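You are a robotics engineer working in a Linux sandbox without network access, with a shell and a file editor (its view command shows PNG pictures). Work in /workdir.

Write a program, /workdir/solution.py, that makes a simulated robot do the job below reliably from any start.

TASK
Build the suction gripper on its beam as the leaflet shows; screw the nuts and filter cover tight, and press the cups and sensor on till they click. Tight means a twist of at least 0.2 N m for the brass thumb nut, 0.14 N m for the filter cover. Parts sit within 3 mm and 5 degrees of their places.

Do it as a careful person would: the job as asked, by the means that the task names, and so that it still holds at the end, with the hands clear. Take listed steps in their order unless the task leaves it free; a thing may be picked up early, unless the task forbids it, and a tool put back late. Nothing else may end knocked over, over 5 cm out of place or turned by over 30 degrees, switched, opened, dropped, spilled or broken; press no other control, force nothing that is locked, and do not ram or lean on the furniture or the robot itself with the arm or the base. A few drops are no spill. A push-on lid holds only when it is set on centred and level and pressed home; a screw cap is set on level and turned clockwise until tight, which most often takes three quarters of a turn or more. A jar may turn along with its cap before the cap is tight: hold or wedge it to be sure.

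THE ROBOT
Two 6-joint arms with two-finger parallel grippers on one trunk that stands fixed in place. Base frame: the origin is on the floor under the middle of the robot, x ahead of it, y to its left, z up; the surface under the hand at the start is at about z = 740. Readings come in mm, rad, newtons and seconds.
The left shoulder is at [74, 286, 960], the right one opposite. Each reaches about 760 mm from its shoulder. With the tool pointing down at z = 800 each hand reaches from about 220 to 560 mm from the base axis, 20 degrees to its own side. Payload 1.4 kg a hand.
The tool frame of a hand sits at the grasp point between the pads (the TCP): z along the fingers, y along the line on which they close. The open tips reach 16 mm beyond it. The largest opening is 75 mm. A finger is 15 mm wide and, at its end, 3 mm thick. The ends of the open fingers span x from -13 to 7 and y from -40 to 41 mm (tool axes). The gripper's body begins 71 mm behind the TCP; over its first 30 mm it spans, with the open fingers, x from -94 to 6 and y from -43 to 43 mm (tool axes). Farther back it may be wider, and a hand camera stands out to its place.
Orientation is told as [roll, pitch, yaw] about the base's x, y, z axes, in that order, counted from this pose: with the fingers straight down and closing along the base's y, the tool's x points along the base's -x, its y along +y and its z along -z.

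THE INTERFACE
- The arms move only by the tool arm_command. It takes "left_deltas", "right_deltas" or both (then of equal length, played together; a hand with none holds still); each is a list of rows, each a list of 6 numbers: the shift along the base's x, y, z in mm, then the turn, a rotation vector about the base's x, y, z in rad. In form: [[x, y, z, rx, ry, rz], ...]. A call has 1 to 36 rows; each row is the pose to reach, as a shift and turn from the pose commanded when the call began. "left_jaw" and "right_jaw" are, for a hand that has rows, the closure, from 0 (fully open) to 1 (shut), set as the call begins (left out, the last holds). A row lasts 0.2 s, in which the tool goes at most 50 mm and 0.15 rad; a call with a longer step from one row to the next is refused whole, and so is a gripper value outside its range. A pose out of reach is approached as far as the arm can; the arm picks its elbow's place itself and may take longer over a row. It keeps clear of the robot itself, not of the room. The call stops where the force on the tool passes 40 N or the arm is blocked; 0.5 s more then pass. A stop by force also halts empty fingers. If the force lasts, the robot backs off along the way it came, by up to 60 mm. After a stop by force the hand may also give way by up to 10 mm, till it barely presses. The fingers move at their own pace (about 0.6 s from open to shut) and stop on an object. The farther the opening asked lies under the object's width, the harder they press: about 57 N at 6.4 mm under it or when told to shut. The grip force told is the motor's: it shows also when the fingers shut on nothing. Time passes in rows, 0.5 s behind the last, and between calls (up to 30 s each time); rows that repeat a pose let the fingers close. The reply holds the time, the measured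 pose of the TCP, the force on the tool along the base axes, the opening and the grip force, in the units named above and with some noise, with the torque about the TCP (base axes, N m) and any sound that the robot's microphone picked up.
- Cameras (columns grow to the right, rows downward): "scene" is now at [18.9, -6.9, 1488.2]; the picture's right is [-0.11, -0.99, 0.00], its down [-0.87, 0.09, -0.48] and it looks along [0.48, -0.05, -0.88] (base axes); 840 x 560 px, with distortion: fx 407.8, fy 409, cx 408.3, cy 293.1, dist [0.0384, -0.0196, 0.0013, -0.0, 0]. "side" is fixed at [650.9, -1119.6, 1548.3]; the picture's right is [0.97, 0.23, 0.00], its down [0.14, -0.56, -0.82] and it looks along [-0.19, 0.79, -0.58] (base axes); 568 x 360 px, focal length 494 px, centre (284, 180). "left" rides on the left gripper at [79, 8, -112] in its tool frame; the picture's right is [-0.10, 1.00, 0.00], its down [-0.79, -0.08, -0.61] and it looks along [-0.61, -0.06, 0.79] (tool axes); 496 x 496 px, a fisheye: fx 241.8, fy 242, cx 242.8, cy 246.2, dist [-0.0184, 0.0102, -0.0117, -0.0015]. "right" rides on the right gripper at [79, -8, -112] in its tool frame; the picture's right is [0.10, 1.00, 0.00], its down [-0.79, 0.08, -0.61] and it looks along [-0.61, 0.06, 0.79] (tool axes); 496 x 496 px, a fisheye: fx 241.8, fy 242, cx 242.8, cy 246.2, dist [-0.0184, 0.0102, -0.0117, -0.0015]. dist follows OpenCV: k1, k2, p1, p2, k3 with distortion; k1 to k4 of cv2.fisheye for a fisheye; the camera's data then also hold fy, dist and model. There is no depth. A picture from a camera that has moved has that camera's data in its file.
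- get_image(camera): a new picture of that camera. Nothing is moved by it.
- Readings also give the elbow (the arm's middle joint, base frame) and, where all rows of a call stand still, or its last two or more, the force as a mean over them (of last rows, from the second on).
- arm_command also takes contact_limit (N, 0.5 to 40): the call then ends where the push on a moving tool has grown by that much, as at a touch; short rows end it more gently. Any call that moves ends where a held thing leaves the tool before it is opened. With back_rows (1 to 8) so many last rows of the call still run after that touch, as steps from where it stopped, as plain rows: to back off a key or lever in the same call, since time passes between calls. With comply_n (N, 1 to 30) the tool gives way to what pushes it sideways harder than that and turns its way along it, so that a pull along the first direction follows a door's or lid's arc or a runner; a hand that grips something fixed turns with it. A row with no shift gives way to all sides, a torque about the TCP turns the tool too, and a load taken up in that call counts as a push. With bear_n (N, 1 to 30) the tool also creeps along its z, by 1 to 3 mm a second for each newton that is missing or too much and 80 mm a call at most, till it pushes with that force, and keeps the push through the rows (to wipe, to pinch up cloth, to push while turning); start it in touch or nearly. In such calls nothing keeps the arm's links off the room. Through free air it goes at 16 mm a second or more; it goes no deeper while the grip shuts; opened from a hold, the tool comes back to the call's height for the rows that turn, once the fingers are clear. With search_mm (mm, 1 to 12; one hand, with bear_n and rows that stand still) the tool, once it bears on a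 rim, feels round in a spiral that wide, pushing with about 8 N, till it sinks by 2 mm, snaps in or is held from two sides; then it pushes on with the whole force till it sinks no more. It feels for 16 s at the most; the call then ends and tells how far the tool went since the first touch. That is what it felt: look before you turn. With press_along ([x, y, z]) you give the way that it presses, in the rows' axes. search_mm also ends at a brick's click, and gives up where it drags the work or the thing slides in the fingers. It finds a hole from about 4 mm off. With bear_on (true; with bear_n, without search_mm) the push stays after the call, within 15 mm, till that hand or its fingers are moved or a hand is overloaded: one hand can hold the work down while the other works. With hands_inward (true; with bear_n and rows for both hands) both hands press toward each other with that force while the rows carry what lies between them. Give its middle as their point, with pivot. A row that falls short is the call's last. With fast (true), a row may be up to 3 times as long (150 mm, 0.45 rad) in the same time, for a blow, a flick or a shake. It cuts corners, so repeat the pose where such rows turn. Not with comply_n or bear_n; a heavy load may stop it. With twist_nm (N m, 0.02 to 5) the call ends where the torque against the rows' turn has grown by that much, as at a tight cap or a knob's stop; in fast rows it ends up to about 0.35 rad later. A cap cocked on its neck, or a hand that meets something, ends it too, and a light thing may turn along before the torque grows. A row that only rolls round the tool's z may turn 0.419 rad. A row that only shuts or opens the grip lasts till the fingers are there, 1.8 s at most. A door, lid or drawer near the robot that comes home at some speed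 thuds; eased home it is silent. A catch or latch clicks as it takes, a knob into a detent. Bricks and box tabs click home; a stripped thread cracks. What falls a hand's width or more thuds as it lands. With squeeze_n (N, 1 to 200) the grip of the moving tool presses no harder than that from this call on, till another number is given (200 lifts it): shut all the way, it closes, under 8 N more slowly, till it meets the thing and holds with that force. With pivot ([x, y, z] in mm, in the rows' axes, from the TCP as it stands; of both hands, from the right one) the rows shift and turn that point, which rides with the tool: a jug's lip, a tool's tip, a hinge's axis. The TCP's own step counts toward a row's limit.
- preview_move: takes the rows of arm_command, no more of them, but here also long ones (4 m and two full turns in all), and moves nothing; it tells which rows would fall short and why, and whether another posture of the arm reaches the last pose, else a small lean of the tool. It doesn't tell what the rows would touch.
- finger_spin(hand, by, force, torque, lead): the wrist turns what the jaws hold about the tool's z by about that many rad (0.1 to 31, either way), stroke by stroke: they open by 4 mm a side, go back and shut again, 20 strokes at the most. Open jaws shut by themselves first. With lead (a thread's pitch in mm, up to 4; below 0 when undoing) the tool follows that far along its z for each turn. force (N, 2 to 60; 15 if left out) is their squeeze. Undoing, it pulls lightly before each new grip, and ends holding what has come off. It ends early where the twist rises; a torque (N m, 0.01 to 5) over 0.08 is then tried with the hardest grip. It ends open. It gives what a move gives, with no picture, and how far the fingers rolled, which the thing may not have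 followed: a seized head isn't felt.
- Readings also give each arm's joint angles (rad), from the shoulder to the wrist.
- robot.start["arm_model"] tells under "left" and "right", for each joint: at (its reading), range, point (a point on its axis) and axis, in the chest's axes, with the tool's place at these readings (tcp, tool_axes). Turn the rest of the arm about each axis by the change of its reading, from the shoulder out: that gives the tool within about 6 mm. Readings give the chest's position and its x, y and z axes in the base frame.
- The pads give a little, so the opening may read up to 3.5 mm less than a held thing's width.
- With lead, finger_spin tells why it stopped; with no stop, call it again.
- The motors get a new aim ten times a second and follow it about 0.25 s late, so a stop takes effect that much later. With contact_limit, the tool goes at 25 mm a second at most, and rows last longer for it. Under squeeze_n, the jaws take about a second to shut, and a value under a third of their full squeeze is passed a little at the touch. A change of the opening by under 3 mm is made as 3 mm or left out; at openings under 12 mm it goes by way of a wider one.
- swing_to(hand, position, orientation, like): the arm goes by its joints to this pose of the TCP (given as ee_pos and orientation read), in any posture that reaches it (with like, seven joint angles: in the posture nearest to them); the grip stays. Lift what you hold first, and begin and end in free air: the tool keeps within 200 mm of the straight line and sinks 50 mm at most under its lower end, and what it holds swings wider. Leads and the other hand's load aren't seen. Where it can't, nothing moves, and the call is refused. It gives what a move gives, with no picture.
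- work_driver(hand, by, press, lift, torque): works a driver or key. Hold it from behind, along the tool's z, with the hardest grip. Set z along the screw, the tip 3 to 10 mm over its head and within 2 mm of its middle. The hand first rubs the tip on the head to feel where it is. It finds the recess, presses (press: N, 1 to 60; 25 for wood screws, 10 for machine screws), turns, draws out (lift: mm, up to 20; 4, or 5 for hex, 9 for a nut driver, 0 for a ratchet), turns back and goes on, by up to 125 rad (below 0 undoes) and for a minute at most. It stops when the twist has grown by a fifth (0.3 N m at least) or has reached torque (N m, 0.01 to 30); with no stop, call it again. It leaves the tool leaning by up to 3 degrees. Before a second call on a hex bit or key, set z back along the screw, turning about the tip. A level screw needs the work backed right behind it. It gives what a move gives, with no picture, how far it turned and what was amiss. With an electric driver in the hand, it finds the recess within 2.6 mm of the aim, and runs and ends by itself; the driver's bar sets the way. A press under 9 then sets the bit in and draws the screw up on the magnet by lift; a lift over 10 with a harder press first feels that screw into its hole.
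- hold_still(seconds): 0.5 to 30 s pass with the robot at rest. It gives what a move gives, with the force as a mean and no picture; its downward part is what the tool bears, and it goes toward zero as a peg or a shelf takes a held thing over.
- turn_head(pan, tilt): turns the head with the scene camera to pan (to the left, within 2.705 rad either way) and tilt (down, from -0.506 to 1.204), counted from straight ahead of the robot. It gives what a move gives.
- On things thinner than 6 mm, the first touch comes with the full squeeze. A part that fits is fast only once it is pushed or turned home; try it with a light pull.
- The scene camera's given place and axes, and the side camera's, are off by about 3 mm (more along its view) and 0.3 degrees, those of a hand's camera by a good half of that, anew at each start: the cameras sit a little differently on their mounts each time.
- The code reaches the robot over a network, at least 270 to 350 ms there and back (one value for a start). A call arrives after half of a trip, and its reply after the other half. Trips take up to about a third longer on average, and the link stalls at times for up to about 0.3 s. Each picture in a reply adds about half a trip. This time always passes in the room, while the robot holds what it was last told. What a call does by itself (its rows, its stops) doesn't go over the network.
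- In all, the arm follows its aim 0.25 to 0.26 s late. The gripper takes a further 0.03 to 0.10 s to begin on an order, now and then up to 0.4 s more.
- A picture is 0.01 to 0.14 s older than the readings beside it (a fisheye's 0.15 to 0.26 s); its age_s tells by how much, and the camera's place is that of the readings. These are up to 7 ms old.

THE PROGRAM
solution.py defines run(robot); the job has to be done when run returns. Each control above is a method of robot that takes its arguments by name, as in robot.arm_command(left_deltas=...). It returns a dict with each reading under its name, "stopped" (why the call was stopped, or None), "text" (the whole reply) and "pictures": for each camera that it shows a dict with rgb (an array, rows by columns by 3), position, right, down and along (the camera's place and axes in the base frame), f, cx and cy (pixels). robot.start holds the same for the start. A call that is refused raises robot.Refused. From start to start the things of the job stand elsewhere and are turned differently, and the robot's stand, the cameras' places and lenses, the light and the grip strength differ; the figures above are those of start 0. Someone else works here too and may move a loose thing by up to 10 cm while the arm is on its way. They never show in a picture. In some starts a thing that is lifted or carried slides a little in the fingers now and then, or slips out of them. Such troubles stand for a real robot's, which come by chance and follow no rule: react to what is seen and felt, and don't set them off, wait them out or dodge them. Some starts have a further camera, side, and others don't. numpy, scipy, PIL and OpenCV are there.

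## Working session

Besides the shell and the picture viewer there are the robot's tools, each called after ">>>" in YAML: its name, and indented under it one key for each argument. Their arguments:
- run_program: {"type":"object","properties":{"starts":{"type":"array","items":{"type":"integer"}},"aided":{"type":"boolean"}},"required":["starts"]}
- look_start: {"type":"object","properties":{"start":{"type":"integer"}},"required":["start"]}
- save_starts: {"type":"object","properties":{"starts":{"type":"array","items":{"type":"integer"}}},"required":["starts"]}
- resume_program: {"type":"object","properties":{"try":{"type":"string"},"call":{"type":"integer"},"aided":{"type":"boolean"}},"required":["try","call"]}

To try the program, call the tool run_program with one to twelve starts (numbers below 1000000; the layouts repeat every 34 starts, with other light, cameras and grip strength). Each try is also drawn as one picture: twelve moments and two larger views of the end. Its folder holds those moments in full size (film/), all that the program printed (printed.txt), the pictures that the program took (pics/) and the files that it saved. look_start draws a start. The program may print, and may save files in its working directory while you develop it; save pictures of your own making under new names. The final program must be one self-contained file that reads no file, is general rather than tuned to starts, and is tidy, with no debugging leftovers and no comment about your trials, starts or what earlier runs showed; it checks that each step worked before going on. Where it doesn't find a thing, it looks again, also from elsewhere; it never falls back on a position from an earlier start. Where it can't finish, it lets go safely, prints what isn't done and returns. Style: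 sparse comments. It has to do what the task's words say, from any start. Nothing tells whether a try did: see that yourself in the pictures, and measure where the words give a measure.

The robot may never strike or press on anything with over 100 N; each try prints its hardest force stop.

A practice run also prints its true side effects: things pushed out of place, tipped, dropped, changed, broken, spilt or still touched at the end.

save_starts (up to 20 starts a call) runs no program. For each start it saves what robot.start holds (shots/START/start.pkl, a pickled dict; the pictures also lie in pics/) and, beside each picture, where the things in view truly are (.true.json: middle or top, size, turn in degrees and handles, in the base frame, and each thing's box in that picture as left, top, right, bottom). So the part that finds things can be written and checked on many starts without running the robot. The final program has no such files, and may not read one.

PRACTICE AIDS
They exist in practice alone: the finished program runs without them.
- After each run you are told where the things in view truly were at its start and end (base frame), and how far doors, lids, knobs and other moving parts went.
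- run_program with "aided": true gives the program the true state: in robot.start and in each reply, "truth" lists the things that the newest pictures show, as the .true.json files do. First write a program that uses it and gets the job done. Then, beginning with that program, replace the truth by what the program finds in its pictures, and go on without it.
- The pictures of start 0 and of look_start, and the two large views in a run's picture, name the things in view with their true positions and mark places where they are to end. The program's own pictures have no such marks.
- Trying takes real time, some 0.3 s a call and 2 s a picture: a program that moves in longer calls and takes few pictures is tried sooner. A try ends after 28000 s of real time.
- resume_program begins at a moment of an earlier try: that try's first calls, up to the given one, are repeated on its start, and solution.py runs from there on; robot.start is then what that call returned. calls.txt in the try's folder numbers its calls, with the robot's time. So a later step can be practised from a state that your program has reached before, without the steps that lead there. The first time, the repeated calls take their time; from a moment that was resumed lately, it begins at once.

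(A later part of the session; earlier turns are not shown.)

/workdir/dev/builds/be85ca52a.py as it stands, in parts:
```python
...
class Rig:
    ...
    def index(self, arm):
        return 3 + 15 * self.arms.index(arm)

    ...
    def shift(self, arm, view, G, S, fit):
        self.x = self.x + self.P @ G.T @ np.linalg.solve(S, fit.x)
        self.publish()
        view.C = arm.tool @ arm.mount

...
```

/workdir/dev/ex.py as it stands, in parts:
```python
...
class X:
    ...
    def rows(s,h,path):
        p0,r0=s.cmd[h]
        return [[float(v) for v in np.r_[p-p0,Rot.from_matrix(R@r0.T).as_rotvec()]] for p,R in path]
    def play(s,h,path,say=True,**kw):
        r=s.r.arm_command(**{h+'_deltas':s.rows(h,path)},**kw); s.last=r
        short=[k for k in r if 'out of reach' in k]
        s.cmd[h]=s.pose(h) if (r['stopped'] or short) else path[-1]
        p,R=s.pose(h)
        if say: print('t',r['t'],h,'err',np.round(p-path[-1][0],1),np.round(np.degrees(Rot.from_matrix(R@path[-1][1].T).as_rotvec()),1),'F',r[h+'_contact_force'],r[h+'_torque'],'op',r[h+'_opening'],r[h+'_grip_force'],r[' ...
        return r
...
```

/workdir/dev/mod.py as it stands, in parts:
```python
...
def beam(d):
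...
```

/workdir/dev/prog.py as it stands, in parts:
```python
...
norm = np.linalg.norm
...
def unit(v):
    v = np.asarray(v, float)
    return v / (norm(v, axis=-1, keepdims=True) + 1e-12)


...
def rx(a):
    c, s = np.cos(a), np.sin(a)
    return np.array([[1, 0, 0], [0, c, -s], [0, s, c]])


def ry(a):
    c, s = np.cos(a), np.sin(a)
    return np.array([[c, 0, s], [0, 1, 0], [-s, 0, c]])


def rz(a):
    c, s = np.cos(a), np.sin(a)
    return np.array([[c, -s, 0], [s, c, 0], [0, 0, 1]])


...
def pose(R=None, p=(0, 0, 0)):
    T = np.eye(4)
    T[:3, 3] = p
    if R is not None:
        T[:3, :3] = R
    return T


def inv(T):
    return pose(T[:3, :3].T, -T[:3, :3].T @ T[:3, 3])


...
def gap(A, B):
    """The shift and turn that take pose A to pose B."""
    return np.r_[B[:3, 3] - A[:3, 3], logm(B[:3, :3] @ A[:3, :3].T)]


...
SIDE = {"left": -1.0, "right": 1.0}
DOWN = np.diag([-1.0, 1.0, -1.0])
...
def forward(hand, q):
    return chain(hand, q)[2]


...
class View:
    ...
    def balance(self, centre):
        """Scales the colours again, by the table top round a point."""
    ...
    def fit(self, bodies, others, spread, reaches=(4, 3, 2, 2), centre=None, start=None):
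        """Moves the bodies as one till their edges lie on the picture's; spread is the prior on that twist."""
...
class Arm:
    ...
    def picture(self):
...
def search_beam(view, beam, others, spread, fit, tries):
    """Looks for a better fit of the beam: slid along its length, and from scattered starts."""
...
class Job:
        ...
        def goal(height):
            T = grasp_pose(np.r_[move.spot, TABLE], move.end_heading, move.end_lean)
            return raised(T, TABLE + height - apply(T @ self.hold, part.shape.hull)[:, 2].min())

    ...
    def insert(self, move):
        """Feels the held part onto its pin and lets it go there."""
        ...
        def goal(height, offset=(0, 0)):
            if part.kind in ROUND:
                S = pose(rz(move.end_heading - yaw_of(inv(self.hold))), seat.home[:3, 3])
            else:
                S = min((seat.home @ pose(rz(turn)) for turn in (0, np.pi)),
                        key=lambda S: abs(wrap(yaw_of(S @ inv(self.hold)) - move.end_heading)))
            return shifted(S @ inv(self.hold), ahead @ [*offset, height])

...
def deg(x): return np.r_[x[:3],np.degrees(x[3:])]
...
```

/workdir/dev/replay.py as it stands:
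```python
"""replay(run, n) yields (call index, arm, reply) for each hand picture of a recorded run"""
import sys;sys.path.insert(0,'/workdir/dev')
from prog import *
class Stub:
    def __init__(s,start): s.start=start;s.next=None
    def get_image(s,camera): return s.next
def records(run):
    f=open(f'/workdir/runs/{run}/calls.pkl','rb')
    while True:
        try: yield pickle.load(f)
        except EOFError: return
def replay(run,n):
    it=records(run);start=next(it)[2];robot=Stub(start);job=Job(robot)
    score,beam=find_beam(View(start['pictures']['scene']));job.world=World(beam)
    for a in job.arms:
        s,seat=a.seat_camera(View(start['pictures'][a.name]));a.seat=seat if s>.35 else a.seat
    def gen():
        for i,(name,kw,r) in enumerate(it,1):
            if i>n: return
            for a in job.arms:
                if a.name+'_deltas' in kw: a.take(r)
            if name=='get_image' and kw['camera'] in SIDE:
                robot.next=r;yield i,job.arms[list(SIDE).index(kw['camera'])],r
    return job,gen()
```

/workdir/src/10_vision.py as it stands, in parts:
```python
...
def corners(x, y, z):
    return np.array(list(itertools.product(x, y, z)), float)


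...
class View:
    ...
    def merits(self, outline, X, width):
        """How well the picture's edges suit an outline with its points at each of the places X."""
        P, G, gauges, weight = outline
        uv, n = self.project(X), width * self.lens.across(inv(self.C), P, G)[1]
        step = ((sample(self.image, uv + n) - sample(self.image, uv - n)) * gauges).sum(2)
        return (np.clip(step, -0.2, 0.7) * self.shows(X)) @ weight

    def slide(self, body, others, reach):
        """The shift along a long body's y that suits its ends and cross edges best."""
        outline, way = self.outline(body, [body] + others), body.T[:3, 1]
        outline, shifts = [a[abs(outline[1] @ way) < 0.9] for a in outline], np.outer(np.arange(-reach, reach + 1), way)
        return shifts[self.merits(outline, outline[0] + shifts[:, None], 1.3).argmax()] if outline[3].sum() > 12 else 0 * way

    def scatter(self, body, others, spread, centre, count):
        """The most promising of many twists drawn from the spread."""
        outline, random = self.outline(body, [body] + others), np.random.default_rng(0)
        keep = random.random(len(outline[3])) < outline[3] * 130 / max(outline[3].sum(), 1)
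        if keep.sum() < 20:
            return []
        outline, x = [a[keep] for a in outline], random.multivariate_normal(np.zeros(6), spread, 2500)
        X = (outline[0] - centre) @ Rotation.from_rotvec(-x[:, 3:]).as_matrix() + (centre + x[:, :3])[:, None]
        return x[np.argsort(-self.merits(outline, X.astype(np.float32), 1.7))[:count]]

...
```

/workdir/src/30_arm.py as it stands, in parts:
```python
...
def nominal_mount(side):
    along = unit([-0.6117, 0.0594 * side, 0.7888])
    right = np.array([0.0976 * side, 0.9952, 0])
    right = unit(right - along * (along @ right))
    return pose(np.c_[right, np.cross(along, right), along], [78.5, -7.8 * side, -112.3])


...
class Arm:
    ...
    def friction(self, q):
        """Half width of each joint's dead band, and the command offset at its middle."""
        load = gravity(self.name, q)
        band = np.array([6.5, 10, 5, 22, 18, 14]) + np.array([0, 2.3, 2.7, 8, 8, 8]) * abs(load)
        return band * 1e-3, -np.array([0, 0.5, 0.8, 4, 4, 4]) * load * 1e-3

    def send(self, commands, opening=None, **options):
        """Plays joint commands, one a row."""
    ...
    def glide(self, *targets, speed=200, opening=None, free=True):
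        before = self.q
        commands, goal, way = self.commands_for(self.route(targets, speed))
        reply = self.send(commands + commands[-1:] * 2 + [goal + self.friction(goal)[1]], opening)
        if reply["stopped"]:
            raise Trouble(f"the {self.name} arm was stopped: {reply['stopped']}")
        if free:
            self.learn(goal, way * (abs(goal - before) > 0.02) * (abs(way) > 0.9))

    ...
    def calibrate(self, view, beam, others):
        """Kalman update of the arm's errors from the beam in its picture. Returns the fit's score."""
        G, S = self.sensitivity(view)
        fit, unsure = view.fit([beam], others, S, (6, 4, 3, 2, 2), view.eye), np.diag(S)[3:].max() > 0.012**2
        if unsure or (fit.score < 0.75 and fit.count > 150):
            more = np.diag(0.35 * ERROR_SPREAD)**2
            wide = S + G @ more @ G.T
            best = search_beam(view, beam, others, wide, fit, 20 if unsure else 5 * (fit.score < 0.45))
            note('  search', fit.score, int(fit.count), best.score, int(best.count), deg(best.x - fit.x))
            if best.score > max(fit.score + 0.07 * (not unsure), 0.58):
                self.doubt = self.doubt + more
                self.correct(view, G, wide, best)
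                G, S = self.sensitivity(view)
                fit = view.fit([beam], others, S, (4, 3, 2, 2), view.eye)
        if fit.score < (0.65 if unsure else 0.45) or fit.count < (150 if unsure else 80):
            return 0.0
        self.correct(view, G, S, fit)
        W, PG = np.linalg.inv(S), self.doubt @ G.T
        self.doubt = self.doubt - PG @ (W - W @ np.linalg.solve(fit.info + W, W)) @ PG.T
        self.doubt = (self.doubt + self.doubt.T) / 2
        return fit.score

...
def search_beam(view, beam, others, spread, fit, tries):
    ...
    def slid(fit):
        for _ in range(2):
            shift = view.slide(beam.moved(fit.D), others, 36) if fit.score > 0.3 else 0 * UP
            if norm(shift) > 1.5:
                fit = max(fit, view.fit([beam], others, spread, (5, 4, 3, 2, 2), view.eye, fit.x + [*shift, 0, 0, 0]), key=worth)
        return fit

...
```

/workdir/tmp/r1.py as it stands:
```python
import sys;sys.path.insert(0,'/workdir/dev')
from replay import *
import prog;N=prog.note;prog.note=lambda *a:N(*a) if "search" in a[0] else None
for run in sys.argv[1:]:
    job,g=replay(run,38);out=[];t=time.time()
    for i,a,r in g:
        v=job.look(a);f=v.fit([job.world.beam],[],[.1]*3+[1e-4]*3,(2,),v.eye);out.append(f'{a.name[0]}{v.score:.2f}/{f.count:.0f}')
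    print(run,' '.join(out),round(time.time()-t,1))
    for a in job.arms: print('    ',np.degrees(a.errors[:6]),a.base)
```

```bash
cd /workdir; cat > tmp/r3.py <<'E'
import sys;sys.path.insert(0,'/workdir/dev')
from replay import *
import prog;prog.note=lambda *a:None
for run,arm in eval(sys.argv[1]):
    job,g=replay(run,38);beam=job.world.beam;print(run,arm,beam.p)
    for k,(i,a,r) in enumerate(g):
        if a.name!=arm: continue
        v=a.picture();v.balance(beam.p);C0=v.C
        S=np.diag([14,14,8,.05,.05,.07])**2
        for _ in range(3):
            f=search_beam(v,beam,[],S,v.fit([beam],[],S,(4,3,2),v.eye),20);v.C=inv(f.D)@v.C
            if f.score>.78: break
        f=v.fit([beam],[],S,(3,2,2),v.eye);v.C=inv(f.D)@v.C
        print(k,round(f.score,2),int(f.count),deg(gap(C0,v.C)),'sd',deg(np.sqrt(np.diag(np.linalg.inv(f.info+np.linalg.inv(S))))),'q',a.q,a.play.round())
E
python3 tmp/r3.py "[('033_start2','left'),('034_start8','left'),('034_start7','right'),('033_start4','right'),('034_start0','right')]"
```

```text
033_start2 left [596.82 -28.23 740.  ]
7 0.88 522 [ -3.77 -14.8    3.97  -2.29  -2.15   4.47] sd [4.02 3.59 2.77 0.38 0.64 0.3 ] q [0.38 0.63 1.07 1.31 1.59 0.18] [ 1.  1. -1.  1.  1.  1.]
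8 0.83 322 [ -3.91 -11.01   3.39  -0.09  -3.23   4.58] sd [6.38 2.88 4.53 0.41 0.88 0.36] q [ 0.04  0.52  1.36  1.35  1.59 -0.04] [-1. -1.  1.  1. -1. -1.]
9 0.88 376 [ -6.99 -14.37   3.95  -2.84  -1.44   4.21] sd [4.07 6.62 3.24 0.65 0.73 0.62] q [0.6  0.73 1.   1.35 1.62 0.22] [ 1.  1. -1.  1.  1.  1.]
10 0.83 443 [-11.42  -8.05   3.09  -2.32  -1.85   4.32] sd [1.82 1.8  1.39 0.43 0.46 0.27] q [ 0.27  0.83  1.07  0.91  1.34 -0.66] [-1.  1.  1. -1. -1. -1.]
11 0.87 504 [ -3.24 -14.84   2.63  -3.34  -4.85   3.79] sd [1.65 3.08 0.94 0.52 0.42 0.38] q [0.35 0.98 0.78 1.17 1.94 0.81] [ 1.  1. -1.  1.  1.  1.]
12 0.83 333 [ -5.12 -11.58   3.84  -2.39  -4.14   3.86] sd [2.71 2.33 2.08 0.52 0.57 0.3 ] q [ 0.03  0.98  0.63  1.08  1.6  -0.05] [-1. -1. -1. -1. -1. -1.]
13 0.85 705 [-10.7  -16.65   8.15  -4.91  -4.23   3.24] sd [1.14 0.96 0.75 0.16 0.32 0.1 ] q [ 0.41  1.15  0.48  1.02  1.59 -0.07] [ 1.  1. -1. -1. -1. -1.]
034_start8 left [591.47  33.13 740.  ]
7 0.85 448 [-4.41  7.12  5.29 -1.96 -0.62 -0.11] sd [4.56 3.58 3.   0.4  0.69 0.3 ] q [0.25 0.57 1.15 1.33 1.58 0.04] [ 1.  1. -1.  1.  1.  1.]
8 0.81 313 [-6.79 10.3   7.15 -1.65 -1.43  0.18] sd [6.63 3.15 4.76 0.44 0.89 0.37] q [-0.08  0.53  1.32  1.38  1.58 -0.1 ] [-1. -1.  1.  1.  1. -1.]
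9 0.89 358 [-0.85  7.42  6.99 -2.77  0.63 -0.11] sd [4.26 7.32 3.28 0.7  0.74 0.63] q [0.52 0.63 1.17 1.33 1.57 0.19] [ 1.  1. -1. -1. -1.  1.]
10 0.81 449 [-5.15 11.06  2.76 -1.72 -1.81 -0.33] sd [2.1  2.1  1.68 0.47 0.49 0.27] q [ 0.16  0.72  1.19  0.9   1.32 -0.69] [-1.  1.  1. -1. -1. -1.]
11 0.83 438 [-7.84  7.55  7.32 -2.01 -1.22 -0.39] sd [1.97 3.72 1.08 0.62 0.45 0.41] q [0.27 0.83 0.99 1.03 1.93 0.81] [ 1.  1. -1.  1.  1.  1.]
12 0.85 367 [-7.57 13.29  4.83 -1.2  -2.16 -0.77] sd [2.6  2.29 2.07 0.51 0.55 0.28] q [-0.06  0.94  0.72  1.03  1.57 -0.05] [-1.  1. -1. -1. -1. -1.]
13 0.82 717 [-5.57  6.9   3.55 -1.91 -1.5  -1.33] sd [1.28 1.19 0.83 0.19 0.33 0.1 ] q [ 0.34  0.99  0.7   0.96  1.55 -0.06] [ 1.  1. -1. -1. -1. -1.]
14 0.82 475 [-3.59  6.99  8.09 -1.89 -0.34  0.24] sd [4.52 3.79 2.92 0.43 0.67 0.31] q [0.27 0.58 1.15 1.31 1.62 0.08] [-1. -1.  1.  1.  1.  1.]
15 0.83 325 [-8.1  10.83  6.67 -2.04 -1.57  0.4 ] sd [6.31 2.98 4.53 0.42 0.86 0.35] q [-0.07  0.53  1.33  1.35  1.61 -0.07] [-1. -1.  1.  1. -1. -1.]
16 0.78 464 [-6.51  8.19  2.34 -2.07 -2.2  -0.37] sd [1.44 0.73 1.2  0.2  0.49 0.18] q [ 0.17  0.68  1.6   0.74  1.2  -1.16] [ 1.  1.  1. -1. -1. -1.]
17 0.75 392 [-6.95 10.33  2.84 -2.12 -2.32 -0.04] sd [1.28 1.12 1.28 0.27 0.49 0.33] q [ 0.15  0.74  1.64  0.64  1.19 -1.18] [-1.  1.  1. -1. -1. -1.]
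034_start7 right [537.57 -24.1  740.  ]
0 0.83 464 [-9.39  2.02  4.73  0.13 -1.99  0.36] sd [4.83 3.33 2.93 0.39 0.73 0.3 ] q [0.31 0.37 1.46 1.23 1.58 0.1 ] [ 1.  1. -1. -1.  1. -1.]
1 0.79 279 [-8.9  -4.45 -0.03  0.05 -1.92  0.47] sd [7.24 3.11 4.83 0.45 1.01 0.38] q [-0.09  0.38  1.59  1.33  1.57 -0.09] [-1.  1.  1.  1. -1. -1.]
2 0.56 275 [-12.97   6.46   2.74   0.78  -1.74   0.19] sd [5.67 7.68 4.82 0.73 1.09 0.73] q [0.58 0.54 1.34 1.36 1.54 0.28] [ 1.  1. -1.  1. -1.  1.]
3 0.82 555 [-11.65  -2.69   4.91   0.42  -3.35   0.4 ] sd [1.75 1.63 1.24 0.35 0.44 0.22] q [ 0.21  0.5   1.55  0.75  1.28 -0.64] [-1. -1.  1. -1. -1. -1.]
4 0.82 560 [-13.07   2.62   4.37   0.58  -2.66   0.33] sd [2.02 2.54 1.1  0.41 0.45 0.31] q [0.3  0.56 1.45 0.85 1.9  0.85] [ 1.  1. -1.  1.  1.  1.]
5 0.84 515 [-14.33  -2.88   2.29  -0.33  -3.18   0.34] sd [2.1  1.43 1.64 0.32 0.44 0.14] q [-0.06  0.97  0.62  1.33  1.55 -0.05] [-1.  1. -1.  1. -1. -1.]
6 0.83 759 [-15.14   3.3    0.96   1.08  -2.74   0.69] sd [1.49 1.32 0.79 0.22 0.34 0.1 ] q [ 0.38  1.04  0.56  1.28  1.55 -0.02] [ 1.  1. -1. -1. -1.  1.]
7 0.84 363 [-9.14  2.44  5.34  1.2  -1.28  0.34] sd [4.42 6.44 3.01 0.67 0.76 0.55] q [0.56 0.56 1.29 1.37 1.54 0.26] [ 1. -1.  1.  1. -1.  1.]
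8 0.8 549 [-11.28  -2.48   4.33   0.44  -3.16   0.41] sd [1.73 1.58 1.24 0.35 0.44 0.21] q [ 0.2   0.51  1.53  0.76  1.29 -0.65] [-1. -1.  1. -1. -1. -1.]
9 0.81 754 [-8.69  3.81 12.67  2.02 -6.12  0.4 ] sd [1.52 1.41 0.85 0.24 0.34 0.1 ] q [ 0.38  1.1   0.44  1.34  1.56 -0.02] [ 1.  1. -1.  1.  1.  1.]
033_start4 right [546.1  -18.14 740.  ]
0 0.87 496 [-5.28 11.76  2.82  0.84 -1.67 -3.64] sd [4.46 3.17 2.73 0.38 0.69 0.29] q [0.31 0.4  1.41 1.24 1.59 0.11] [-1.  1. -1. -1.  1. -1.]
1 0.84 295 [-9.2   8.17 -2.45  0.34 -2.54 -3.45] sd [6.27 2.94 4.55 0.4  0.91 0.34] q [-0.06  0.4   1.52  1.39  1.58 -0.13] [-1.  1.  1.  1. -1. -1.]
2 0.86 376 [-3.28 12.13  2.44  1.03 -1.08 -3.52] sd [4.26 5.83 3.   0.62 0.73 0.52] q [0.56 0.56 1.28 1.38 1.58 0.2 ] [ 1.  1. -1. -1.  0.  1.]
3 0.83 531 [-8.92  2.43  2.14  1.51 -1.15 -2.96] sd [1.51 1.34 1.12 0.31 0.41 0.2 ] q [ 0.2   0.56  1.51  0.74  1.3  -0.7 ] [-1.  1.  1. -1. -1. -1.]
4 0.85 606 [-1.08  9.43  3.98  2.12 -2.76 -2.77] sd [1.52 2.01 0.86 0.37 0.38 0.27] q [0.3  0.64 1.39 0.85 1.92 0.79] [ 1.  1. -1.  1.  1.  1.]
5 0.85 505 [-7.4   5.11  2.33  1.34 -2.68 -3.1 ] sd [2.11 1.53 1.67 0.34 0.44 0.15] q [-0.06  0.96  0.65  1.29  1.56 -0.11] [-1.  1. -1.  1. -1. -1.]
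6 0.85 750 [-7.8   9.34  1.58  1.74 -1.78 -2.91] sd [1.38 1.21 0.74 0.21 0.32 0.09] q [ 0.38  1.04  0.59  1.23  1.57 -0.07] [ 1.  1. -1. -1.  1.  1.]
034_start0 right [493.33 -19.55 740.  ]
0 0.85 485 [-1.11 10.49  8.54  0.36  2.22 -5.61] sd [4.83 3.66 2.91 0.44 0.71 0.32] q [0.36 0.2  1.67 1.19 1.59 0.15] [ 1. -1.  1. -1.  1. -1.]
1 0.85 279 [-1.3   9.07  5.53  0.63  1.   -5.78] sd [6.53 2.93 4.66 0.43 0.93 0.35] q [-0.1   0.19  1.83  1.24  1.6  -0.19] [-1. -1.  1.  1.  1. -1.]
2 0.86 278 [ 2.51  3.38  8.93 -0.44  2.63 -5.26] sd [4.83 7.11 3.31 0.77 0.81 0.58] q [0.65 0.43 1.5  1.32 1.54 0.24] [ 1.  1. -1.  1. -1.  1.]
3 0.83 539 [-10.32  -0.     0.91   2.09   3.09  -4.72] sd [1.69 1.57 1.23 0.35 0.43 0.19] q [ 0.24  0.3   1.8   0.64  1.33 -0.7 ] [-1. -1.  1. -1. -1. -1.]
4 0.83 537 [ 4.3   6.91  3.54  2.45  0.56 -4.66] sd [1.94 2.42 1.   0.44 0.43 0.29] q [0.35 0.39 1.67 0.77 1.94 0.8 ] [ 1.  1. -1.  1.  1.  1.]
5 0.83 504 [-2.85  7.35  4.03  2.69  0.96 -5.38] sd [2.06 1.49 1.71 0.33 0.43 0.14] q [-0.06  0.65  1.19  1.06  1.58 -0.15] [-1.  1. -1.  1. -1. -1.]
6 0.82 752 [-5.87  6.94  2.86  1.37  1.97 -4.9 ] sd [1.48 1.3  0.81 0.23 0.33 0.09] q [ 0.43  0.72  1.1   1.02  1.6  -0.07] [ 1.  1. -1. -1.  1.  1.]
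```

```bash
cd /workdir; cat > tmp/r4.py <<'E'
import sys;sys.path.insert(0,'/workdir/dev')
from replay import *
for run,n in (('034_start7',38),('033_start2',38),('034_start0',400)):
    job,g=replay(run,n);ref={};out=[]
    for k,(i,a,r) in enumerate(g):
        v=View(r['pictures'][a.name]);M=inv(forward(a.name,a.q))@v.told;ref.setdefault(a.name,M)
        d=deg(gap(ref[a.name],M))
        if k==0: print([x for x in r.keys()],{x:y for x,y in r['pictures'][a.name].items() if x!='rgb'})
        if n<50 or abs(d[:3]).max()>.6: print(run,k,i,a.name,d,a.q)
E
python3 tmp/r4.py | cut -c1-400
```

```text
['stopped', 'text', 'taken', 'truth', 'pictures'] {'position': array([ 300.8, -218.5, 1065.6]), 'right': array([-0.29,  0.96, -0.01]), 'down': array([0.7 , 0.23, 0.68]), 'along': array([ 0.65,  0.19, -0.74]), 'f': 241.8, 'cx': 242.8, 'cy': 246.2, 'fy': 242.0, 'dist': array([-0.02,  0.01, -0.01, -0.  ]), 'model': 'fisheye', 'age_s': 0.193}
034_start7 0 3 right [0. 0. 0. 0. 0. 0.] [0.31 0.37 1.46 1.23 1.58 0.1 ]
034_start7 1 5 right [ 0.43  0.07  0.54 -0.02  0.2   0.02] [-0.09  0.38  1.59  1.33  1.57 -0.09]
034_start7 2 7 right [ 0.16  0.11  0.66  0.08  0.07 -0.08] [0.58 0.54 1.34 1.36 1.54 0.28]
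034_start7 3 9 right [-0.78  0.21  0.16 -0.05 -0.   -0.01] [ 0.21  0.5   1.55  0.75  1.28 -0.64]
034_start7 4 11 right [-0.58 -0.64  0.41  0.03  0.03 -0.02] [0.3  0.56 1.45 0.85 1.9  0.85]
034_start7 5 13 right [-0.03 -0.06  0.04 -0.04  0.05 -0.06] [-0.06  0.97  0.62  1.33  1.55 -0.05]
034_start7 6 15 right [-0.02  0.48  0.7  -0.08  0.09 -0.04] [ 0.38  1.04  0.56  1.28  1.55 -0.02]
034_start7 7 17 right [-0.25  0.33  1.05 -0.02  0.08 -0.12] [0.56 0.56 1.29 1.37 1.54 0.26]
034_start7 8 19 right [-0.45  0.55  0.66 -0.17  0.04  0.05] [ 0.2   0.51  1.53  0.76  1.29 -0.65]
034_start7 9 21 right [-0.9   0.1  -0.73 -0.06 -0.27 -0.01] [ 0.38  1.1   0.44  1.34  1.56 -0.02]
034_start7 10 24 left [0. 0. 0. 0. 0. 0.] [0.42 0.43 1.36 1.26 1.59 0.22]
034_start7 11 26 left [-0.13 -0.34  0.38 -0.04 -0.06 -0.03] [ 0.02  0.34  1.63  1.27  1.55 -0.02]
034_start7 12 28 left [ 0.3  -0.13 -0.15 -0.05 -0.09  0.03] [0.66 0.65 1.16 1.38 1.53 0.32]
034_start7 13 30 left [-0.29 -0.5   0.    0.04 -0.05 -0.06] [ 0.3   0.52  1.5   0.71  1.33 -0.58]
034_start7 14 32 left [-0.56  0.41 -0.14 -0.04 -0.03  0.07] [0.4  0.62 1.32 0.91 1.93 0.91]
034_start7 15 34 left [-0.02  0.25  0.05 -0.08  0.03  0.04] [ 0.02  0.93  0.69  1.27  1.57 -0.01]
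034_start7 16 36 left [ 0.05  0.17 -0.28 -0.04 -0.   -0.03] [0.46 0.94 0.72 1.06 1.59 0.02]
034_start7 17 38 left [ 0.13  0.08  0.34 -0.08 -0.02  0.07] [0.39 0.41 1.4  1.23 1.61 0.46]
['stopped', 'text', 'taken', 'truth', 'pictures'] {'position': array([ 359.2, -223.9, 1066.2]), 'right': array([-0.3 ,  0.96, -0.01]), 'down': array([0.7 , 0.23, 0.68]), 'along': array([ 0.65,  0.19, -0.73]), 'f': 241.8, 'cx': 242.8, 'cy': 246.2, 'fy': 242.0, 'dist': array([-0.02,  0.01, -0.01, -0.  ]), 'model': 'fisheye', 'age_s': 0.225}
033_start2 0 3 right [0. 0. 0. 0. 0. 0.] [0.26 0.6  1.1  1.35 1.58 0.05]
033_start2 1 5 right [ 0.45 -0.21  0.19  0.   -0.02  0.08] [-0.09  0.52  1.36  1.33  1.57 -0.1 ]
033_start2 2 7 right [-0.11  0.06  0.47  0.   -0.04  0.09] [0.5  0.68 1.1  1.38 1.57 0.18]
033_start2 3 9 right [0.18 0.5  0.35 0.03 0.11 0.05] [ 0.17  0.75  1.21  0.86  1.29 -0.69]
033_start2 4 11 right [-0.47 -0.57  0.17  0.    0.08  0.08] [0.26 0.84 1.04 0.97 1.89 0.79]
033_start2 5 13 right [-0.31 -0.02 -0.24  0.01  0.02 -0.01] [-0.07  0.93  0.75  1.02  1.53 -0.07]
033_start2 6 15 right [-0.38  0.05  0.48  0.03  0.01  0.07] [ 0.34  1.1   0.49  1.09  1.52 -0.09]
033_start2 7 18 left [0. 0. 0. 0. 0. 0.] [0.38 0.63 1.07 1.31 1.59 0.18]
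033_start2 8 20 left [ 0.12 -0.09  0.69 -0.05  0.02 -0.06] [ 0.04  0.52  1.36  1.35  1.59 -0.04]
033_start2 9 22 left [ 0.13 -0.36  0.56 -0.08  0.14  0.02] [0.6  0.73 1.   1.35 1.62 0.22]
033_start2 10 24 left [-0.25 -0.39  0.44 -0.08  0.16 -0.  ] [ 0.27  0.83  1.07  0.91  1.34 -0.66]
033_start2 11 26 left [-0.45  0.27  0.    0.06 -0.   -0.09] [0.35 0.98 0.78 1.17 1.94 0.81]
033_start2 12 28 left [-0.26  0.14  0.44 -0.07  0.04 -0.06] [ 0.03  0.98  0.63  1.08  1.6  -0.05]
033_start2 13 30 left [-4.7  -0.42 -2.22 -0.12 -1.22  0.03] [ 0.41  1.15  0.48  1.02  1.59 -0.07]
['stopped', 'text', 'taken', 'truth', 'pictures'] {'position': array([ 255.2, -216.5, 1067. ]), 'right': array([-0.29,  0.96, -0.01]), 'down': array([0.7 , 0.22, 0.68]), 'along': array([ 0.65,  0.19, -0.73]), 'f': 241.8, 'cx': 242.8, 'cy': 246.2, 'fy': 242.0, 'dist': array([-0.02,  0.01, -0.01, -0.  ]), 'model': 'fisheye', 'age_s': 0.244}
034_start0 3 9 right [ 0.72 -0.02 -0.05  0.06  0.07  0.04] [ 0.24  0.3   1.8   0.64  1.33 -0.7 ]
034_start0 4 11 right [-1.   -0.14 -0.08 -0.07 -0.    0.02] [0.35 0.39 1.67 0.77 1.94 0.8 ]
034_start0 10 24 left [-0.76  0.06 -0.11 -0.08 -0.01 -0.1 ] [ 0.32  0.38  1.72  0.68  1.31 -0.52]
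034_start0 14 32 left [-1.52  0.15  0.13 -0.07 -0.04 -0.07] [ 0.84  1.07  0.87  0.93  1.34 -0.54]
034_start0 15 34 left [-1.05  0.02 -0.05 -0.04  0.08 -0.11] [ 0.84  1.11  0.9   0.85  1.35 -0.53]
034_start0 25 97 right [-0.09 -0.72  0.11  0.04 -0.    0.  ] [0.35 0.65 1.56 0.56 1.71 0.21]
034_start0 28 112 left [-0.65  0.34 -0.2  -0.06 -0.05 -0.17] [ 0.48  1.08  0.91  0.73  1.51 -0.04]
034_start0 31 129 left [-0.99  0.36  0.27 -0.03 -0.08 -0.12] [ 0.77  0.42  2.1   0.21  1.52 -0.  ]
034_start0 32 131 left [ 0.09  0.82 -0.27  0.13  0.05 -0.09] [0.01 0.27 2.21 0.69 1.88 1.58]
034_start0 33 133 left [ 0.68  0.72 -0.27  0.2   0.11 -0.05] [0.01 0.36 2.26 0.55 1.89 1.57]
034_start0 39 163 left [-0.72  0.43 -0.02  0.01 -0.1  -0.04] [-0.24  0.43  2.37 -0.34  1.52 -0.01]
034_start0 40 170 left [-0.74  0.2  -0.2   0.1  -0.02 -0.21] [0.82 0.85 1.28 0.54 2.03 0.7 ]
034_start0 42 182 left [-0.67  0.52 -0.12  0.12 -0.01  0.03] [0.81 0.87 1.32 0.44 2.   0.7 ]
034_start0 43 189 left [-0.47  0.73  0.11 -0.03 -0.04 -0.14] [0.82 0.83 1.31 0.47 2.03 0.7 ]
034_start0 46 199 left [-0.96  0.18 -0.29  0.01 -0.09 -0.13] [0.55 0.89 1.08 0.83 1.55 0.04]
034_start0 48 211 left [-0.77  0.28  0.04  0.01 -0.1   0.06] [0.55 0.93 1.1  0.79 1.54 0.03]
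034_start0 50 218 left [ 0.64  0.08 -0.52  0.14  0.02 -0.07] [0.58 1.01 0.8  1.18 1.85 1.09]
034_start0 51 225 left [-1.02  1.    0.12 -0.17  0.03 -0.08] [ 0.52  1.02  0.91  1.05  1.22 -1.  ]
034_start0 52 232 left [-0.74  0.93 -0.43 -0.16  0.04 -0.13] [ 0.52  1.02  0.93  1.04  1.23 -1.  ]
034_start0 53 243 left [-0.62  0.76 -0.12 -0.11  0.12 -0.14] [ 0.52  1.02  0.93  1.03  1.22 -1.  ]
034_start0 55 265 left [-0.26  0.83  0.38 -0.06  0.08 -0.14] [ 0.52  1.03  0.92  1.04  1.23 -1.  ]
034_start0 62 317 right [-0.04  1.1  -0.29  0.13 -0.04  0.31] [0.51 0.88 1.17 0.8  1.62 0.02]
034_start0 63 321 right [ 0.86  0.31  0.73 -0.01  0.16 -0.15] [0.51 0.86 1.09 0.92 1.62 0.03]
034_start0 66 348 right [-0.71  0.46 -0.05 -0.1  -0.13 -0.01] [0.51 0.92 1.1  0.96 1.81 0.91]
034_start0 69 381 right [-0.24 -0.17  0.62  0.03 -0.   -0.04] [0.51 0.92 1.1  0.95 1.81 0.92]
```

```bash
cd /workdir; cat > tmp/r5.py <<'E'
import sys;sys.path.insert(0,'/workdir/dev')
from replay import *
for run in ('034_start0','034_start7'):
    last={};rows=[]
    for i,(name,kw,r) in enumerate(records(run)):
        for h in SIDE:
            if h+'_deltas' in kw or name=='start': last[h]=(kw,r)
        if name=='get_image' and kw['camera'] in SIDE:
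            h=kw['camera'];k,rep=last[h];o=rep[h+'_orientation'];T=pose(rz(o[2])@ry(o[1])@rx(o[0])@DOWN,rep[h+'_ee_pos'])
            q=np.delete(rep[h+'_joint angles'],2)
            v=View(r['pictures'][h]);rows.append((h,len(k.get(h+'_deltas',[])),k.get('fast',False),inv(T)@v.told,inv(forward(h,q))@v.told,q,i))
    for h in SIDE:
        R=[r for r in rows if r[0]==h]
        for col,nm in((3,'ee'),(4,'fk')):
            D=np.array([deg(gap(nominal_mount(SIDE[h]),r[col])) for r in R]);m=np.median(D,0)
            for tag,sel in(('glide',[r[1]>4 and not r[2] for r in R]),('nudge',[r[1]==3 and r[2] for r in R]),('grip',[r[1]<=4 and not r[2] for r in R])):
                sel=np.array(sel)
                if sel.sum(): print(run,h,nm,tag,sel.sum(),'mean',(D[sel]-m).mean(0),'sd',D[sel].std(0),'max',abs(D[sel]-m).max(0))
            print('   median',m)
            if col==3: print([(r[6],r[5][2].round(2),(d-m).round(1)[[0,2,4]].tolist()) for r,d in zip(R,D) if abs(d-m)[:3].max()>.7][:12])
E
python3 tmp/r5.py | cut -c1-600
```

```text
034_start0 left ee glide 167 mean [ 0.03 -0.01 -0.02 -0.   -0.   -0.  ] sd [0.3  0.22 0.19 0.06 0.05 0.04] max [0.83 0.72 0.7  0.15 0.15 0.1 ]
034_start0 left ee nudge 8 mean [-0.   -0.07  0.17  0.01  0.02  0.02] sd [0.28 0.28 0.2  0.06 0.05 0.03] max [0.58 0.61 0.52 0.09 0.11 0.05]
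034_start0 left ee grip 16 mean [-0.24  0.19  0.01 -0.03  0.05  0.01] sd [0.49 0.25 0.18 0.07 0.07 0.04] max [0.8  0.62 0.31 0.12 0.16 0.09]
   median [ 0.33 -0.54 -0.28  0.    0.09  0.08]
[(133, np.float64(2.26), [0.8, -0.3, 0.1]), (232, np.float64(0.92), [-0.8, 0.1, 0.2]), (254, np.float64(0.94), [-0.8, 0.1, 0.1]), (1076, np.float64(0.78), [-0.8, 0.1, 0.1]), (1341, np.float64(1.6), [0.3, 0.0, -0.0])]
034_start0 left fk glide 167 mean [ 0.01 -0.   -0.01 -0.   -0.    0.  ] sd [0.36 0.26 0.25 0.06 0.06 0.05] max [1.17 0.65 0.6  0.18 0.17 0.12]
034_start0 left fk nudge 8 mean [ 0.06 -0.16  0.23  0.02  0.04  0.01] sd [0.26 0.24 0.2  0.04 0.07 0.05] max [0.49 0.61 0.5  0.06 0.13 0.08]
034_start0 left fk grip 16 mean [-0.1   0.26 -0.04 -0.04  0.05  0.01] sd [0.58 0.34 0.29 0.11 0.07 0.05] max [1.05 0.82 0.59 0.23 0.15 0.11]
   median [ 0.35 -0.54 -0.33 -0.    0.09  0.07]
034_start0 right ee glide 130 mean [-0.    0.03 -0.02  0.    0.    0.  ] sd [0.38 0.25 0.21 0.07 0.05 0.04] max [0.96 0.78 0.5  0.19 0.19 0.11]
034_start0 right ee nudge 9 mean [-0.   -0.15  0.08  0.03  0.01 -0.01] sd [0.12 0.21 0.17 0.04 0.03 0.05] max [0.24 0.59 0.43 0.11 0.06 0.08]
034_start0 right ee grip 23 mean [-0.21  0.02  0.07 -0.    0.01 -0.  ] sd [0.37 0.24 0.19 0.08 0.05 0.04] max [0.79 0.67 0.41 0.15 0.11 0.08]
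   median [ 0.42 -0.5  -0.81  0.02  0.09  0.03]
[(11, np.float64(1.67), [-0.7, -0.0, 0.0]), (62, np.float64(1.56), [0.5, -0.0, 0.1]), (317, np.float64(1.17), [-0.2, -0.2, 0.0]), (321, np.float64(1.09), [1.0, 0.3, 0.2]), (337, np.float64(1.1), [-0.8, 0.0, 0.0]), (601, np.float64(1.46), [-0.8, -0.0, 0.1]), (677, np.float64(1.57), [-0.7, 0.4, -0.0]), (777, np.float64(0.94), [-0.8, -0.1, -0.0]), (847, np.float64(0.87), [0.1, -0.3, 0.1]), (849, np.float64(0.84), [-0.9, 0.0, 0.0]), (879, np.float64(1.57), [-0.7, 0.3, 0.1]), (1187, np.float64(0.8), [0.1, -0.2, 0.1])]
034_start0 right fk glide 130 mean [ 0.03  0.01  0.01 -0.   -0.    0.  ] sd [0.42 0.27 0.23 0.07 0.06 0.05] max [1.08 0.76 0.81 0.19 0.17 0.14]
034_start0 right fk nudge 9 mean [-0.1  -0.07 -0.03  0.02 -0.03 -0.02] sd [0.19 0.24 0.14 0.03 0.05 0.06] max [0.4  0.64 0.23 0.07 0.13 0.12]
034_start0 right fk grip 23 mean [-0.09 -0.04  0.18  0.01  0.01 -0.01] sd [0.37 0.28 0.28 0.06 0.06 0.06] max [0.62 0.6  0.69 0.12 0.12 0.12]
   median [ 0.4  -0.52 -0.86  0.03  0.1   0.04]
034_start7 left ee glide 253 mean [-0.04  0.    0.02 -0.01  0.01 -0.  ] sd [0.38 0.44 0.27 0.07 0.08 0.05] max [1.75 1.08 1.33 0.22 0.59 0.19]
034_start7 left ee nudge 4 mean [ 0.04  0.24 -0.36 -0.03  0.04  0.04] sd [0.17 0.11 0.14 0.02 0.04 0.03] max [0.29 0.41 0.49 0.06 0.09 0.06]
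   median [ 0.97 -0.12 -0.54  0.03  0.27 -0.06]
[(46, np.float64(1.17), [-0.4, 0.1, -0.0]), (69, np.float64(1.46), [-1.1, 0.4, -0.1]), (71, np.float64(1.5), [-0.8, 0.4, -0.0]), (81, np.float64(1.49), [-0.7, 0.2, -0.1]), (83, np.float64(1.51), [-0.9, 0.1, -0.1]), (91, np.float64(0.87), [-1.1, 0.1, -0.1]), (93, np.float64(1.48), [-0.2, -0.3, -0.1]), (95, np.float64(1.5), [-1.0, 0.2, -0.0]), (101, np.float64(0.76), [-1.7, -1.3, -0.1]), (105, np.float64(1.48), [-0.6, -0.0, -0.1]), (107, np.float64(1.5), [-0.6, -0.0, -0.1]), (115, np.float64(0.86), [-1.1, 0.3, -0.1])]
034_start7 left fk glide 253 mean [-0.03 -0.05 -0.02 -0.    0.01  0.  ] sd [0.39 0.44 0.33 0.07 0.09 0.06] max [1.92 1.25 1.59 0.25 0.63 0.2 ]
034_start7 left fk nudge 4 mean [-0.2  -0.   -0.46  0.01  0.01  0.01] sd [0.19 0.39 0.06 0.02 0.05 0.05] max [0.45 0.57 0.54 0.04 0.09 0.07]
   median [ 0.99 -0.08 -0.52  0.02  0.27 -0.07]
034_start7 right ee glide 227 mean [-0.04  0.06  0.02 -0.    0.    0.  ] sd [0.39 0.45 0.23 0.06 0.08 0.04] max [1.1  1.02 0.92 0.16 0.48 0.13]
034_start7 right ee nudge 8 mean [-0.14 -0.15 -0.19  0.    0.03 -0.01] sd [0.2  0.13 0.15 0.04 0.05 0.02] max [0.41 0.33 0.39 0.08 0.1  0.05]
   median [ 1.03  0.12 -1.13 -0.03  0.29 -0.08]
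[(9, np.float64(1.55), [-0.7, 0.1, -0.1]), (11, np.float64(1.45), [-0.4, -0.1, -0.0]), (21, np.float64(0.44), [-0.7, -0.9, -0.5]), (55, np.float64(1.56), [0.7, 0.2, -0.0]), (61, np.float64(1.27), [-0.5, -0.0, -0.1]), (63, np.float64(0.52), [0.8, 0.6, 0.3]), (130, np.float64(1.78), [-0.5, -0.2, 0.0]), (132, np.float64(1.81), [-0.6, -0.2, 0.0]), (215, np.float64(0.83), [-0.6, 0.2, -0.0]), (217, np.float64(0.94), [-0.7, 0.0, -0.1]), (223, np.float64(0.82), [-0.8, -0.2, -0.1]), (235, np.float64(1.21), [-0.6, -0.4, -0.0])]
034_start7 right fk glide 227 mean [-0.04 -0.01  0.   -0.    0.01  0.  ] sd [0.43 0.48 0.3  0.06 0.08 0.05] max [1.3  1.09 1.08 0.2  0.58 0.18]
034_start7 right fk nudge 8 mean [-0.16 -0.18 -0.16 -0.    0.   -0.01] sd [0.14 0.17 0.16 0.04 0.04 0.04] max [0.37 0.46 0.36 0.08 0.07 0.06]
   median [ 1.01  0.21 -1.08 -0.02  0.28 -0.09]
```

```bash
cd /workdir; python3 - <<'E'
p='src/10_vision.py';s=open(p).read()
a=s.index('    def slide(self');b=s.index('    def scatter(self')
s=s[:a]+'''    def slide(self, body, others, reach):
        """The shift along a long body's y, and toward the eye, that suits its ends and cross edges best."""
        outline, way = self.outline(body, [body] + others), body.T[:3, 1]
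        outline = [a[abs(outline[1] @ way) < 0.9] for a in outline]
        nearer = unit(np.cross(way, np.cross(self.eye - body.centre, way)))
        shifts = corners(range(-reach, reach + 1), range(-12, 13, 3), [0])[:, :2] @ [way, nearer]
        return shifts[self.merits(outline, outline[0] + shifts[:, None], 1.3).argmax()] if outline[3].sum() > 12 else 0 * way

'''+s[b:]
open(p,'w').write(s)
p='src/30_arm.py';s=open(p).read()
s=s.replace("""            wide = S + G @ more @ G.T
""","""            wide = S + G @ more @ G.T + unsure * np.diag([6] * 3 + [0.015] * 3)**2
""")
s=s.replace("""            if norm(shift) > 1.5:
""","""            if abs(shift[1]) > 1.5 or (norm(shift) > 4 and fit.score < 0.7):
""")
s=s.replace("""        reply = self.send(commands + commands[-1:] * 2 + [goal + self.friction(goal)[1]], opening)""","""        stretched = max(before[2], goal[2]) < 0.5 or goal[2] < 0.62     # a nearly straight elbow follows late
        reply = self.send(commands + commands[-1:] * (2 + 3 * stretched) + [goal + self.friction(goal)[1]] * (1 + stretched), opening)""".replace("max(before[2], goal[2]) < 0.5 or ",""))
open(p,'w').write(s)
E
python3 build.py; python3 tmp/r1.py 033_start{1,11,16,2,4,7} 034_start{7,0,10,8}
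```

```text
   search 0.07 510 0.88 436 [ -1.75   2.32 -11.4    2.75  -3.63  -4.42]
   search 0.62 265 0.63 265 [ 5.26 -1.41  2.44  0.14  0.83  0.18]
   search 0.23 441 0.88 415 [-2.44 -7.87 -6.77 -0.67 -0.88  2.83]
033_start1 r0.87/437 r0.62/298 r0.86/416 r0.80/528 r0.82/586 r0.82/491 r0.85/754 l0.89/411 l0.84/308 l0.86/355 l0.86/443 l0.77/500 l0.79/374 l0.80/728 1.0
     [ 0.23  0.07 -0.81  1.49 -0.16 -3.08] [1.42 8.12 0.9 ]
     [-0.06  0.86 -1.23  5.07  0.09 -3.93] [14.51  5.96  0.81]
   search 0.21 457 0.86 482 [-2.93  3.41 -8.45  0.49 -3.14  3.05]
   search 0.78 435 0.87 439 [-2.64  0.63 -5.37 -0.21 -0.85 -0.09]
033_start11 r0.86/481 r0.84/283 r0.85/296 r0.83/529 r0.82/593 r0.83/506 r0.83/752 l0.87/435 l0.79/301 l0.87/281 l0.80/444 l0.80/497 l0.83/393 l0.81/720 1.0
     [-0.19 -0.   -0.15  1.17 -2.02  0.34] [5.85 4.44 1.2 ]
     [-1.05  0.48 -0.57  3.24 -1.87  2.26] [ 7.11 -4.12  0.64]
   search 0.54 545 0.87 551 [  5.82 -15.08   0.85   0.35   0.98   0.27]
   search 0.18 506 0.85 502 [-3.46 -6.04 -9.45 -3.74 -1.18  0.98]
   search 0.74 318 0.74 318 [0. 0. 0. 0. 0. 0.]
033_start16 r0.90/540 r0.85/324 r0.87/445 r0.86/529 r0.85/591 r0.78/426 r0.84/738 l0.89/503 l0.81/331 l0.86/365 l0.85/449 l0.84/492 l0.74/319 l0.83/693 2.9
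     [ 0.68  0.12 -0.87  2.41  2.17 -0.38] [4.33 5.68 1.13]
     [ 0.69 -0.12 -1.1  -0.63  1.38 -3.58] [-8.37  7.18  0.97]
   search 0.21 467 0.6 470 [-3.96  4.42 -1.28  0.11  2.14  0.12]
   search 0.08 479 0.59 410 [ 3.75  9.69 -2.86  2.49  2.31 -3.96]
   search 0.7 445 0.83 441 [ 0.46 -3.06 -0.7  -0.33 -0.03 -0.27]
   search 0.08 727 0.6 581 [ 0.01  4.21 -4.67  0.86  1.7   0.48]
033_start2 r0.87/504 r0.85/306 r0.85/400 r0.83/527 r0.82/592 r0.84/486 r0.84/739 l0.88/523 l0.81/325 l0.86/378 l0.83/444 l0.77/488 l0.77/335 l0.85/705 5.6
     [ 0.86 -0.69 -1.35 -3.42 -0.44  4.91] [-15.12   5.43   0.36]
     [-0.18  0.07 -1.2  -0.64  0.3   0.78] [-5.84 -4.65  1.3 ]
   search 0.14 466 0.68 450 [ 2.38 -8.56 -2.72 -1.23  1.38  3.94]
   search 0.82 459 0.82 459 [0. 0. 0. 0. 0. 0.]
   search 0.68 303 0.68 303 [0. 0. 0. 0. 0. 0.]
033_start4 r0.87/496 r0.83/296 r0.85/377 r0.83/531 r0.83/591 r0.83/504 r0.83/753 l0.82/459 l0.68/302 l0.85/335 l0.82/443 l0.80/500 l0.86/394 l0.85/745 2.9
     [ 0.08 -0.02 -0.48  0.97 -0.13 -0.54] [4.58 6.47 0.76]
     [-0.7  -0.29 -0.48 -1.09 -0.54  2.68] [-7.03  4.83  0.9 ]
   search 0.74 477 0.74 477 [0. 0. 0. 0. 0. 0.]
   search 0.7 285 0.73 290 [ 6.04  1.93 -1.77 -0.14  0.49  0.04]
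   search 0.18 447 0.82 447 [  2.08   7.15 -10.82  -1.    -2.6   -3.2 ]
   search 0.76 297 0.79 301 [ 1.81  0.72 -3.5  -0.22 -0.09 -0.12]
   search 0.71 339 0.86 325 [-2.52  2.55  1.21  0.56 -0.18  0.43]
   search 0.69 455 0.81 443 [-0.22 -3.99 -0.63 -0.14 -0.16 -0.1 ]
   search 0.74 521 0.79 496 [ 0.81  3.77  1.71  0.02  0.45 -0.05]
   search 0.72 711 0.81 742 [-0.83  4.23  1.24 -0.11 -0.07 -0.02]
033_start7 r0.74/476 r0.77/280 r0.77/372 r0.78/534 r0.78/588 r0.83/499 r0.82/750 l0.82/447 l0.78/294 l0.87/326 l0.81/445 l0.74/499 l0.82/389 l0.80/744 6.5
     [-0.03 -0.05 -0.13  1.6   0.47  1.97] [-2.71 -3.98  0.88]
     [ 0.28  0.1  -1.21 -1.83  0.03 -0.08] [-20.39  -4.64   0.95]
   search 0.73 481 0.73 481 [0. 0. 0. 0. 0. 0.]
   search 0.72 288 0.78 279 [ 3.89  0.71 -3.93 -0.02 -0.04  0.17]
   search 0.04 749 0.57 600 [-6.88 -3.25 -8.75 -1.07  3.54  0.1 ]
   search 0.2 449 0.82 451 [  2.3    5.63 -12.27  -1.09  -2.6   -3.21]
   search 0.75 297 0.78 299 [ 2.44 -0.03 -2.07 -0.14  0.14 -0.05]
034_start7 r0.73/475 r0.79/280 r0.78/344 r0.79/555 r0.80/551 r0.83/515 r0.82/752 r0.82/373 r0.79/550 r0.00/749 l0.82/448 l0.78/295 l0.83/326 l0.80/456 l0.81/427 l0.82/387 l0.80/719 l0.80/532 6.5
     [-0.08  0.5  -1.18  2.27  0.31  2.08] [-2.77 -0.48  1.51]
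     [ 0.26  0.07 -1.09 -1.87  0.07 -0.18] [-19.51  -3.83   1.35]
   search 0.15 457 0.82 468 [ 1.4  -9.16 -2.96 -0.2  -1.27  4.79]
   search 0.24 455 0.84 474 [-0.63  2.06 -3.07 -1.5   1.51  1.25]
   search 0.8 300 0.81 299 [ 2.32  0.61 -3.43 -0.17 -0.08 -0.19]
034_start0 r0.84/485 r0.78/278 r0.86/270 r0.82/534 r0.83/540 r0.81/504 r0.80/748 l0.85/472 l0.82/298 l0.85/332 l0.79/452 l0.81/427 l0.84/392 l0.79/718 l0.85/390 l0.84/358 1.5
     [ 0.23  0.06 -0.86 -0.85  2.13 -0.46] [-9.19 -0.59  1.22]
     [-0.33  0.29 -0.71  2.02 -1.19  5.19] [ 4.15 -2.67  0.74]
   search 0.66 474 0.89 489 [-1.43  2.48 -5.    0.95 -0.64  0.67]
   search 0.68 285 0.68 285 [0. 0. 0. 0. 0. 0.]
   search 0.16 453 0.86 431 [-4.85  0.19 -5.36 -0.66 -3.    0.53]
   search 0.61 283 0.64 267 [ 2.95 -0.14  1.37 -0.11  0.63  0.09]
   search 0.65 291 0.74 294 [ 1.2   3.08 -0.22  0.28  0.48  0.01]
034_start10 r0.89/489 r0.68/285 r0.86/295 r0.85/560 r0.86/540 r0.82/507 r0.83/753 l0.86/435 l0.61/299 l0.85/283 l0.84/453 l0.78/432 l0.82/394 l0.82/718 r0.80/296 r0.77/288 1.0
     [-0.82  0.32 -0.29  2.58 -2.03 -1.07] [8.59 2.32 0.71]
     [ 0.24  0.06 -0.06  0.9   1.3   1.08] [ 0.64 -3.84  0.79]
   search 0.76 482 0.81 505 [ 0.66 -2.74 -3.24  0.34 -0.24  0.29]
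   search 0.62 709 0.73 708 [ 2.08 -4.69 -0.79 -0.18  0.41 -0.13]
   search 0.63 559 0.63 559 [0. 0. 0. 0. 0. 0.]
   search 0.21 312 0.53 249 [  0.43 -14.76  -4.24   1.27   2.57   1.12]
   search 0.68 331 0.72 349 [-2.2  -3.11  1.49 -1.31 -0.04 -1.39]
   search 0.55 335 0.67 524 [ 1.43  2.04 10.86  0.83  1.83  0.61]
   search 0.82 434 0.82 434 [0. 0. 0. 0. 0. 0.]
   search 0.69 397 0.69 397 [0. 0. 0. 0. 0. 0.]
034_start8 r0.87/493 r0.82/295 r0.77/415 r0.81/547 r0.83/545 r0.81/484 r0.84/700 l0.00/448 l0.00/317 l0.00/341 l0.69/457 l0.82/437 l0.84/365 l0.77/720 l0.78/478 l0.81/326 l0.76/463 l0.69/395 9.7
     [-0.57 -0.57 -0.1  -1.41 -2.21 -0.63] [-11.38   9.41   1.41]
     [ 0.76 -0.11 -0.95  0.04  1.34 -1.45] [-4.56  6.9   0.86]
```

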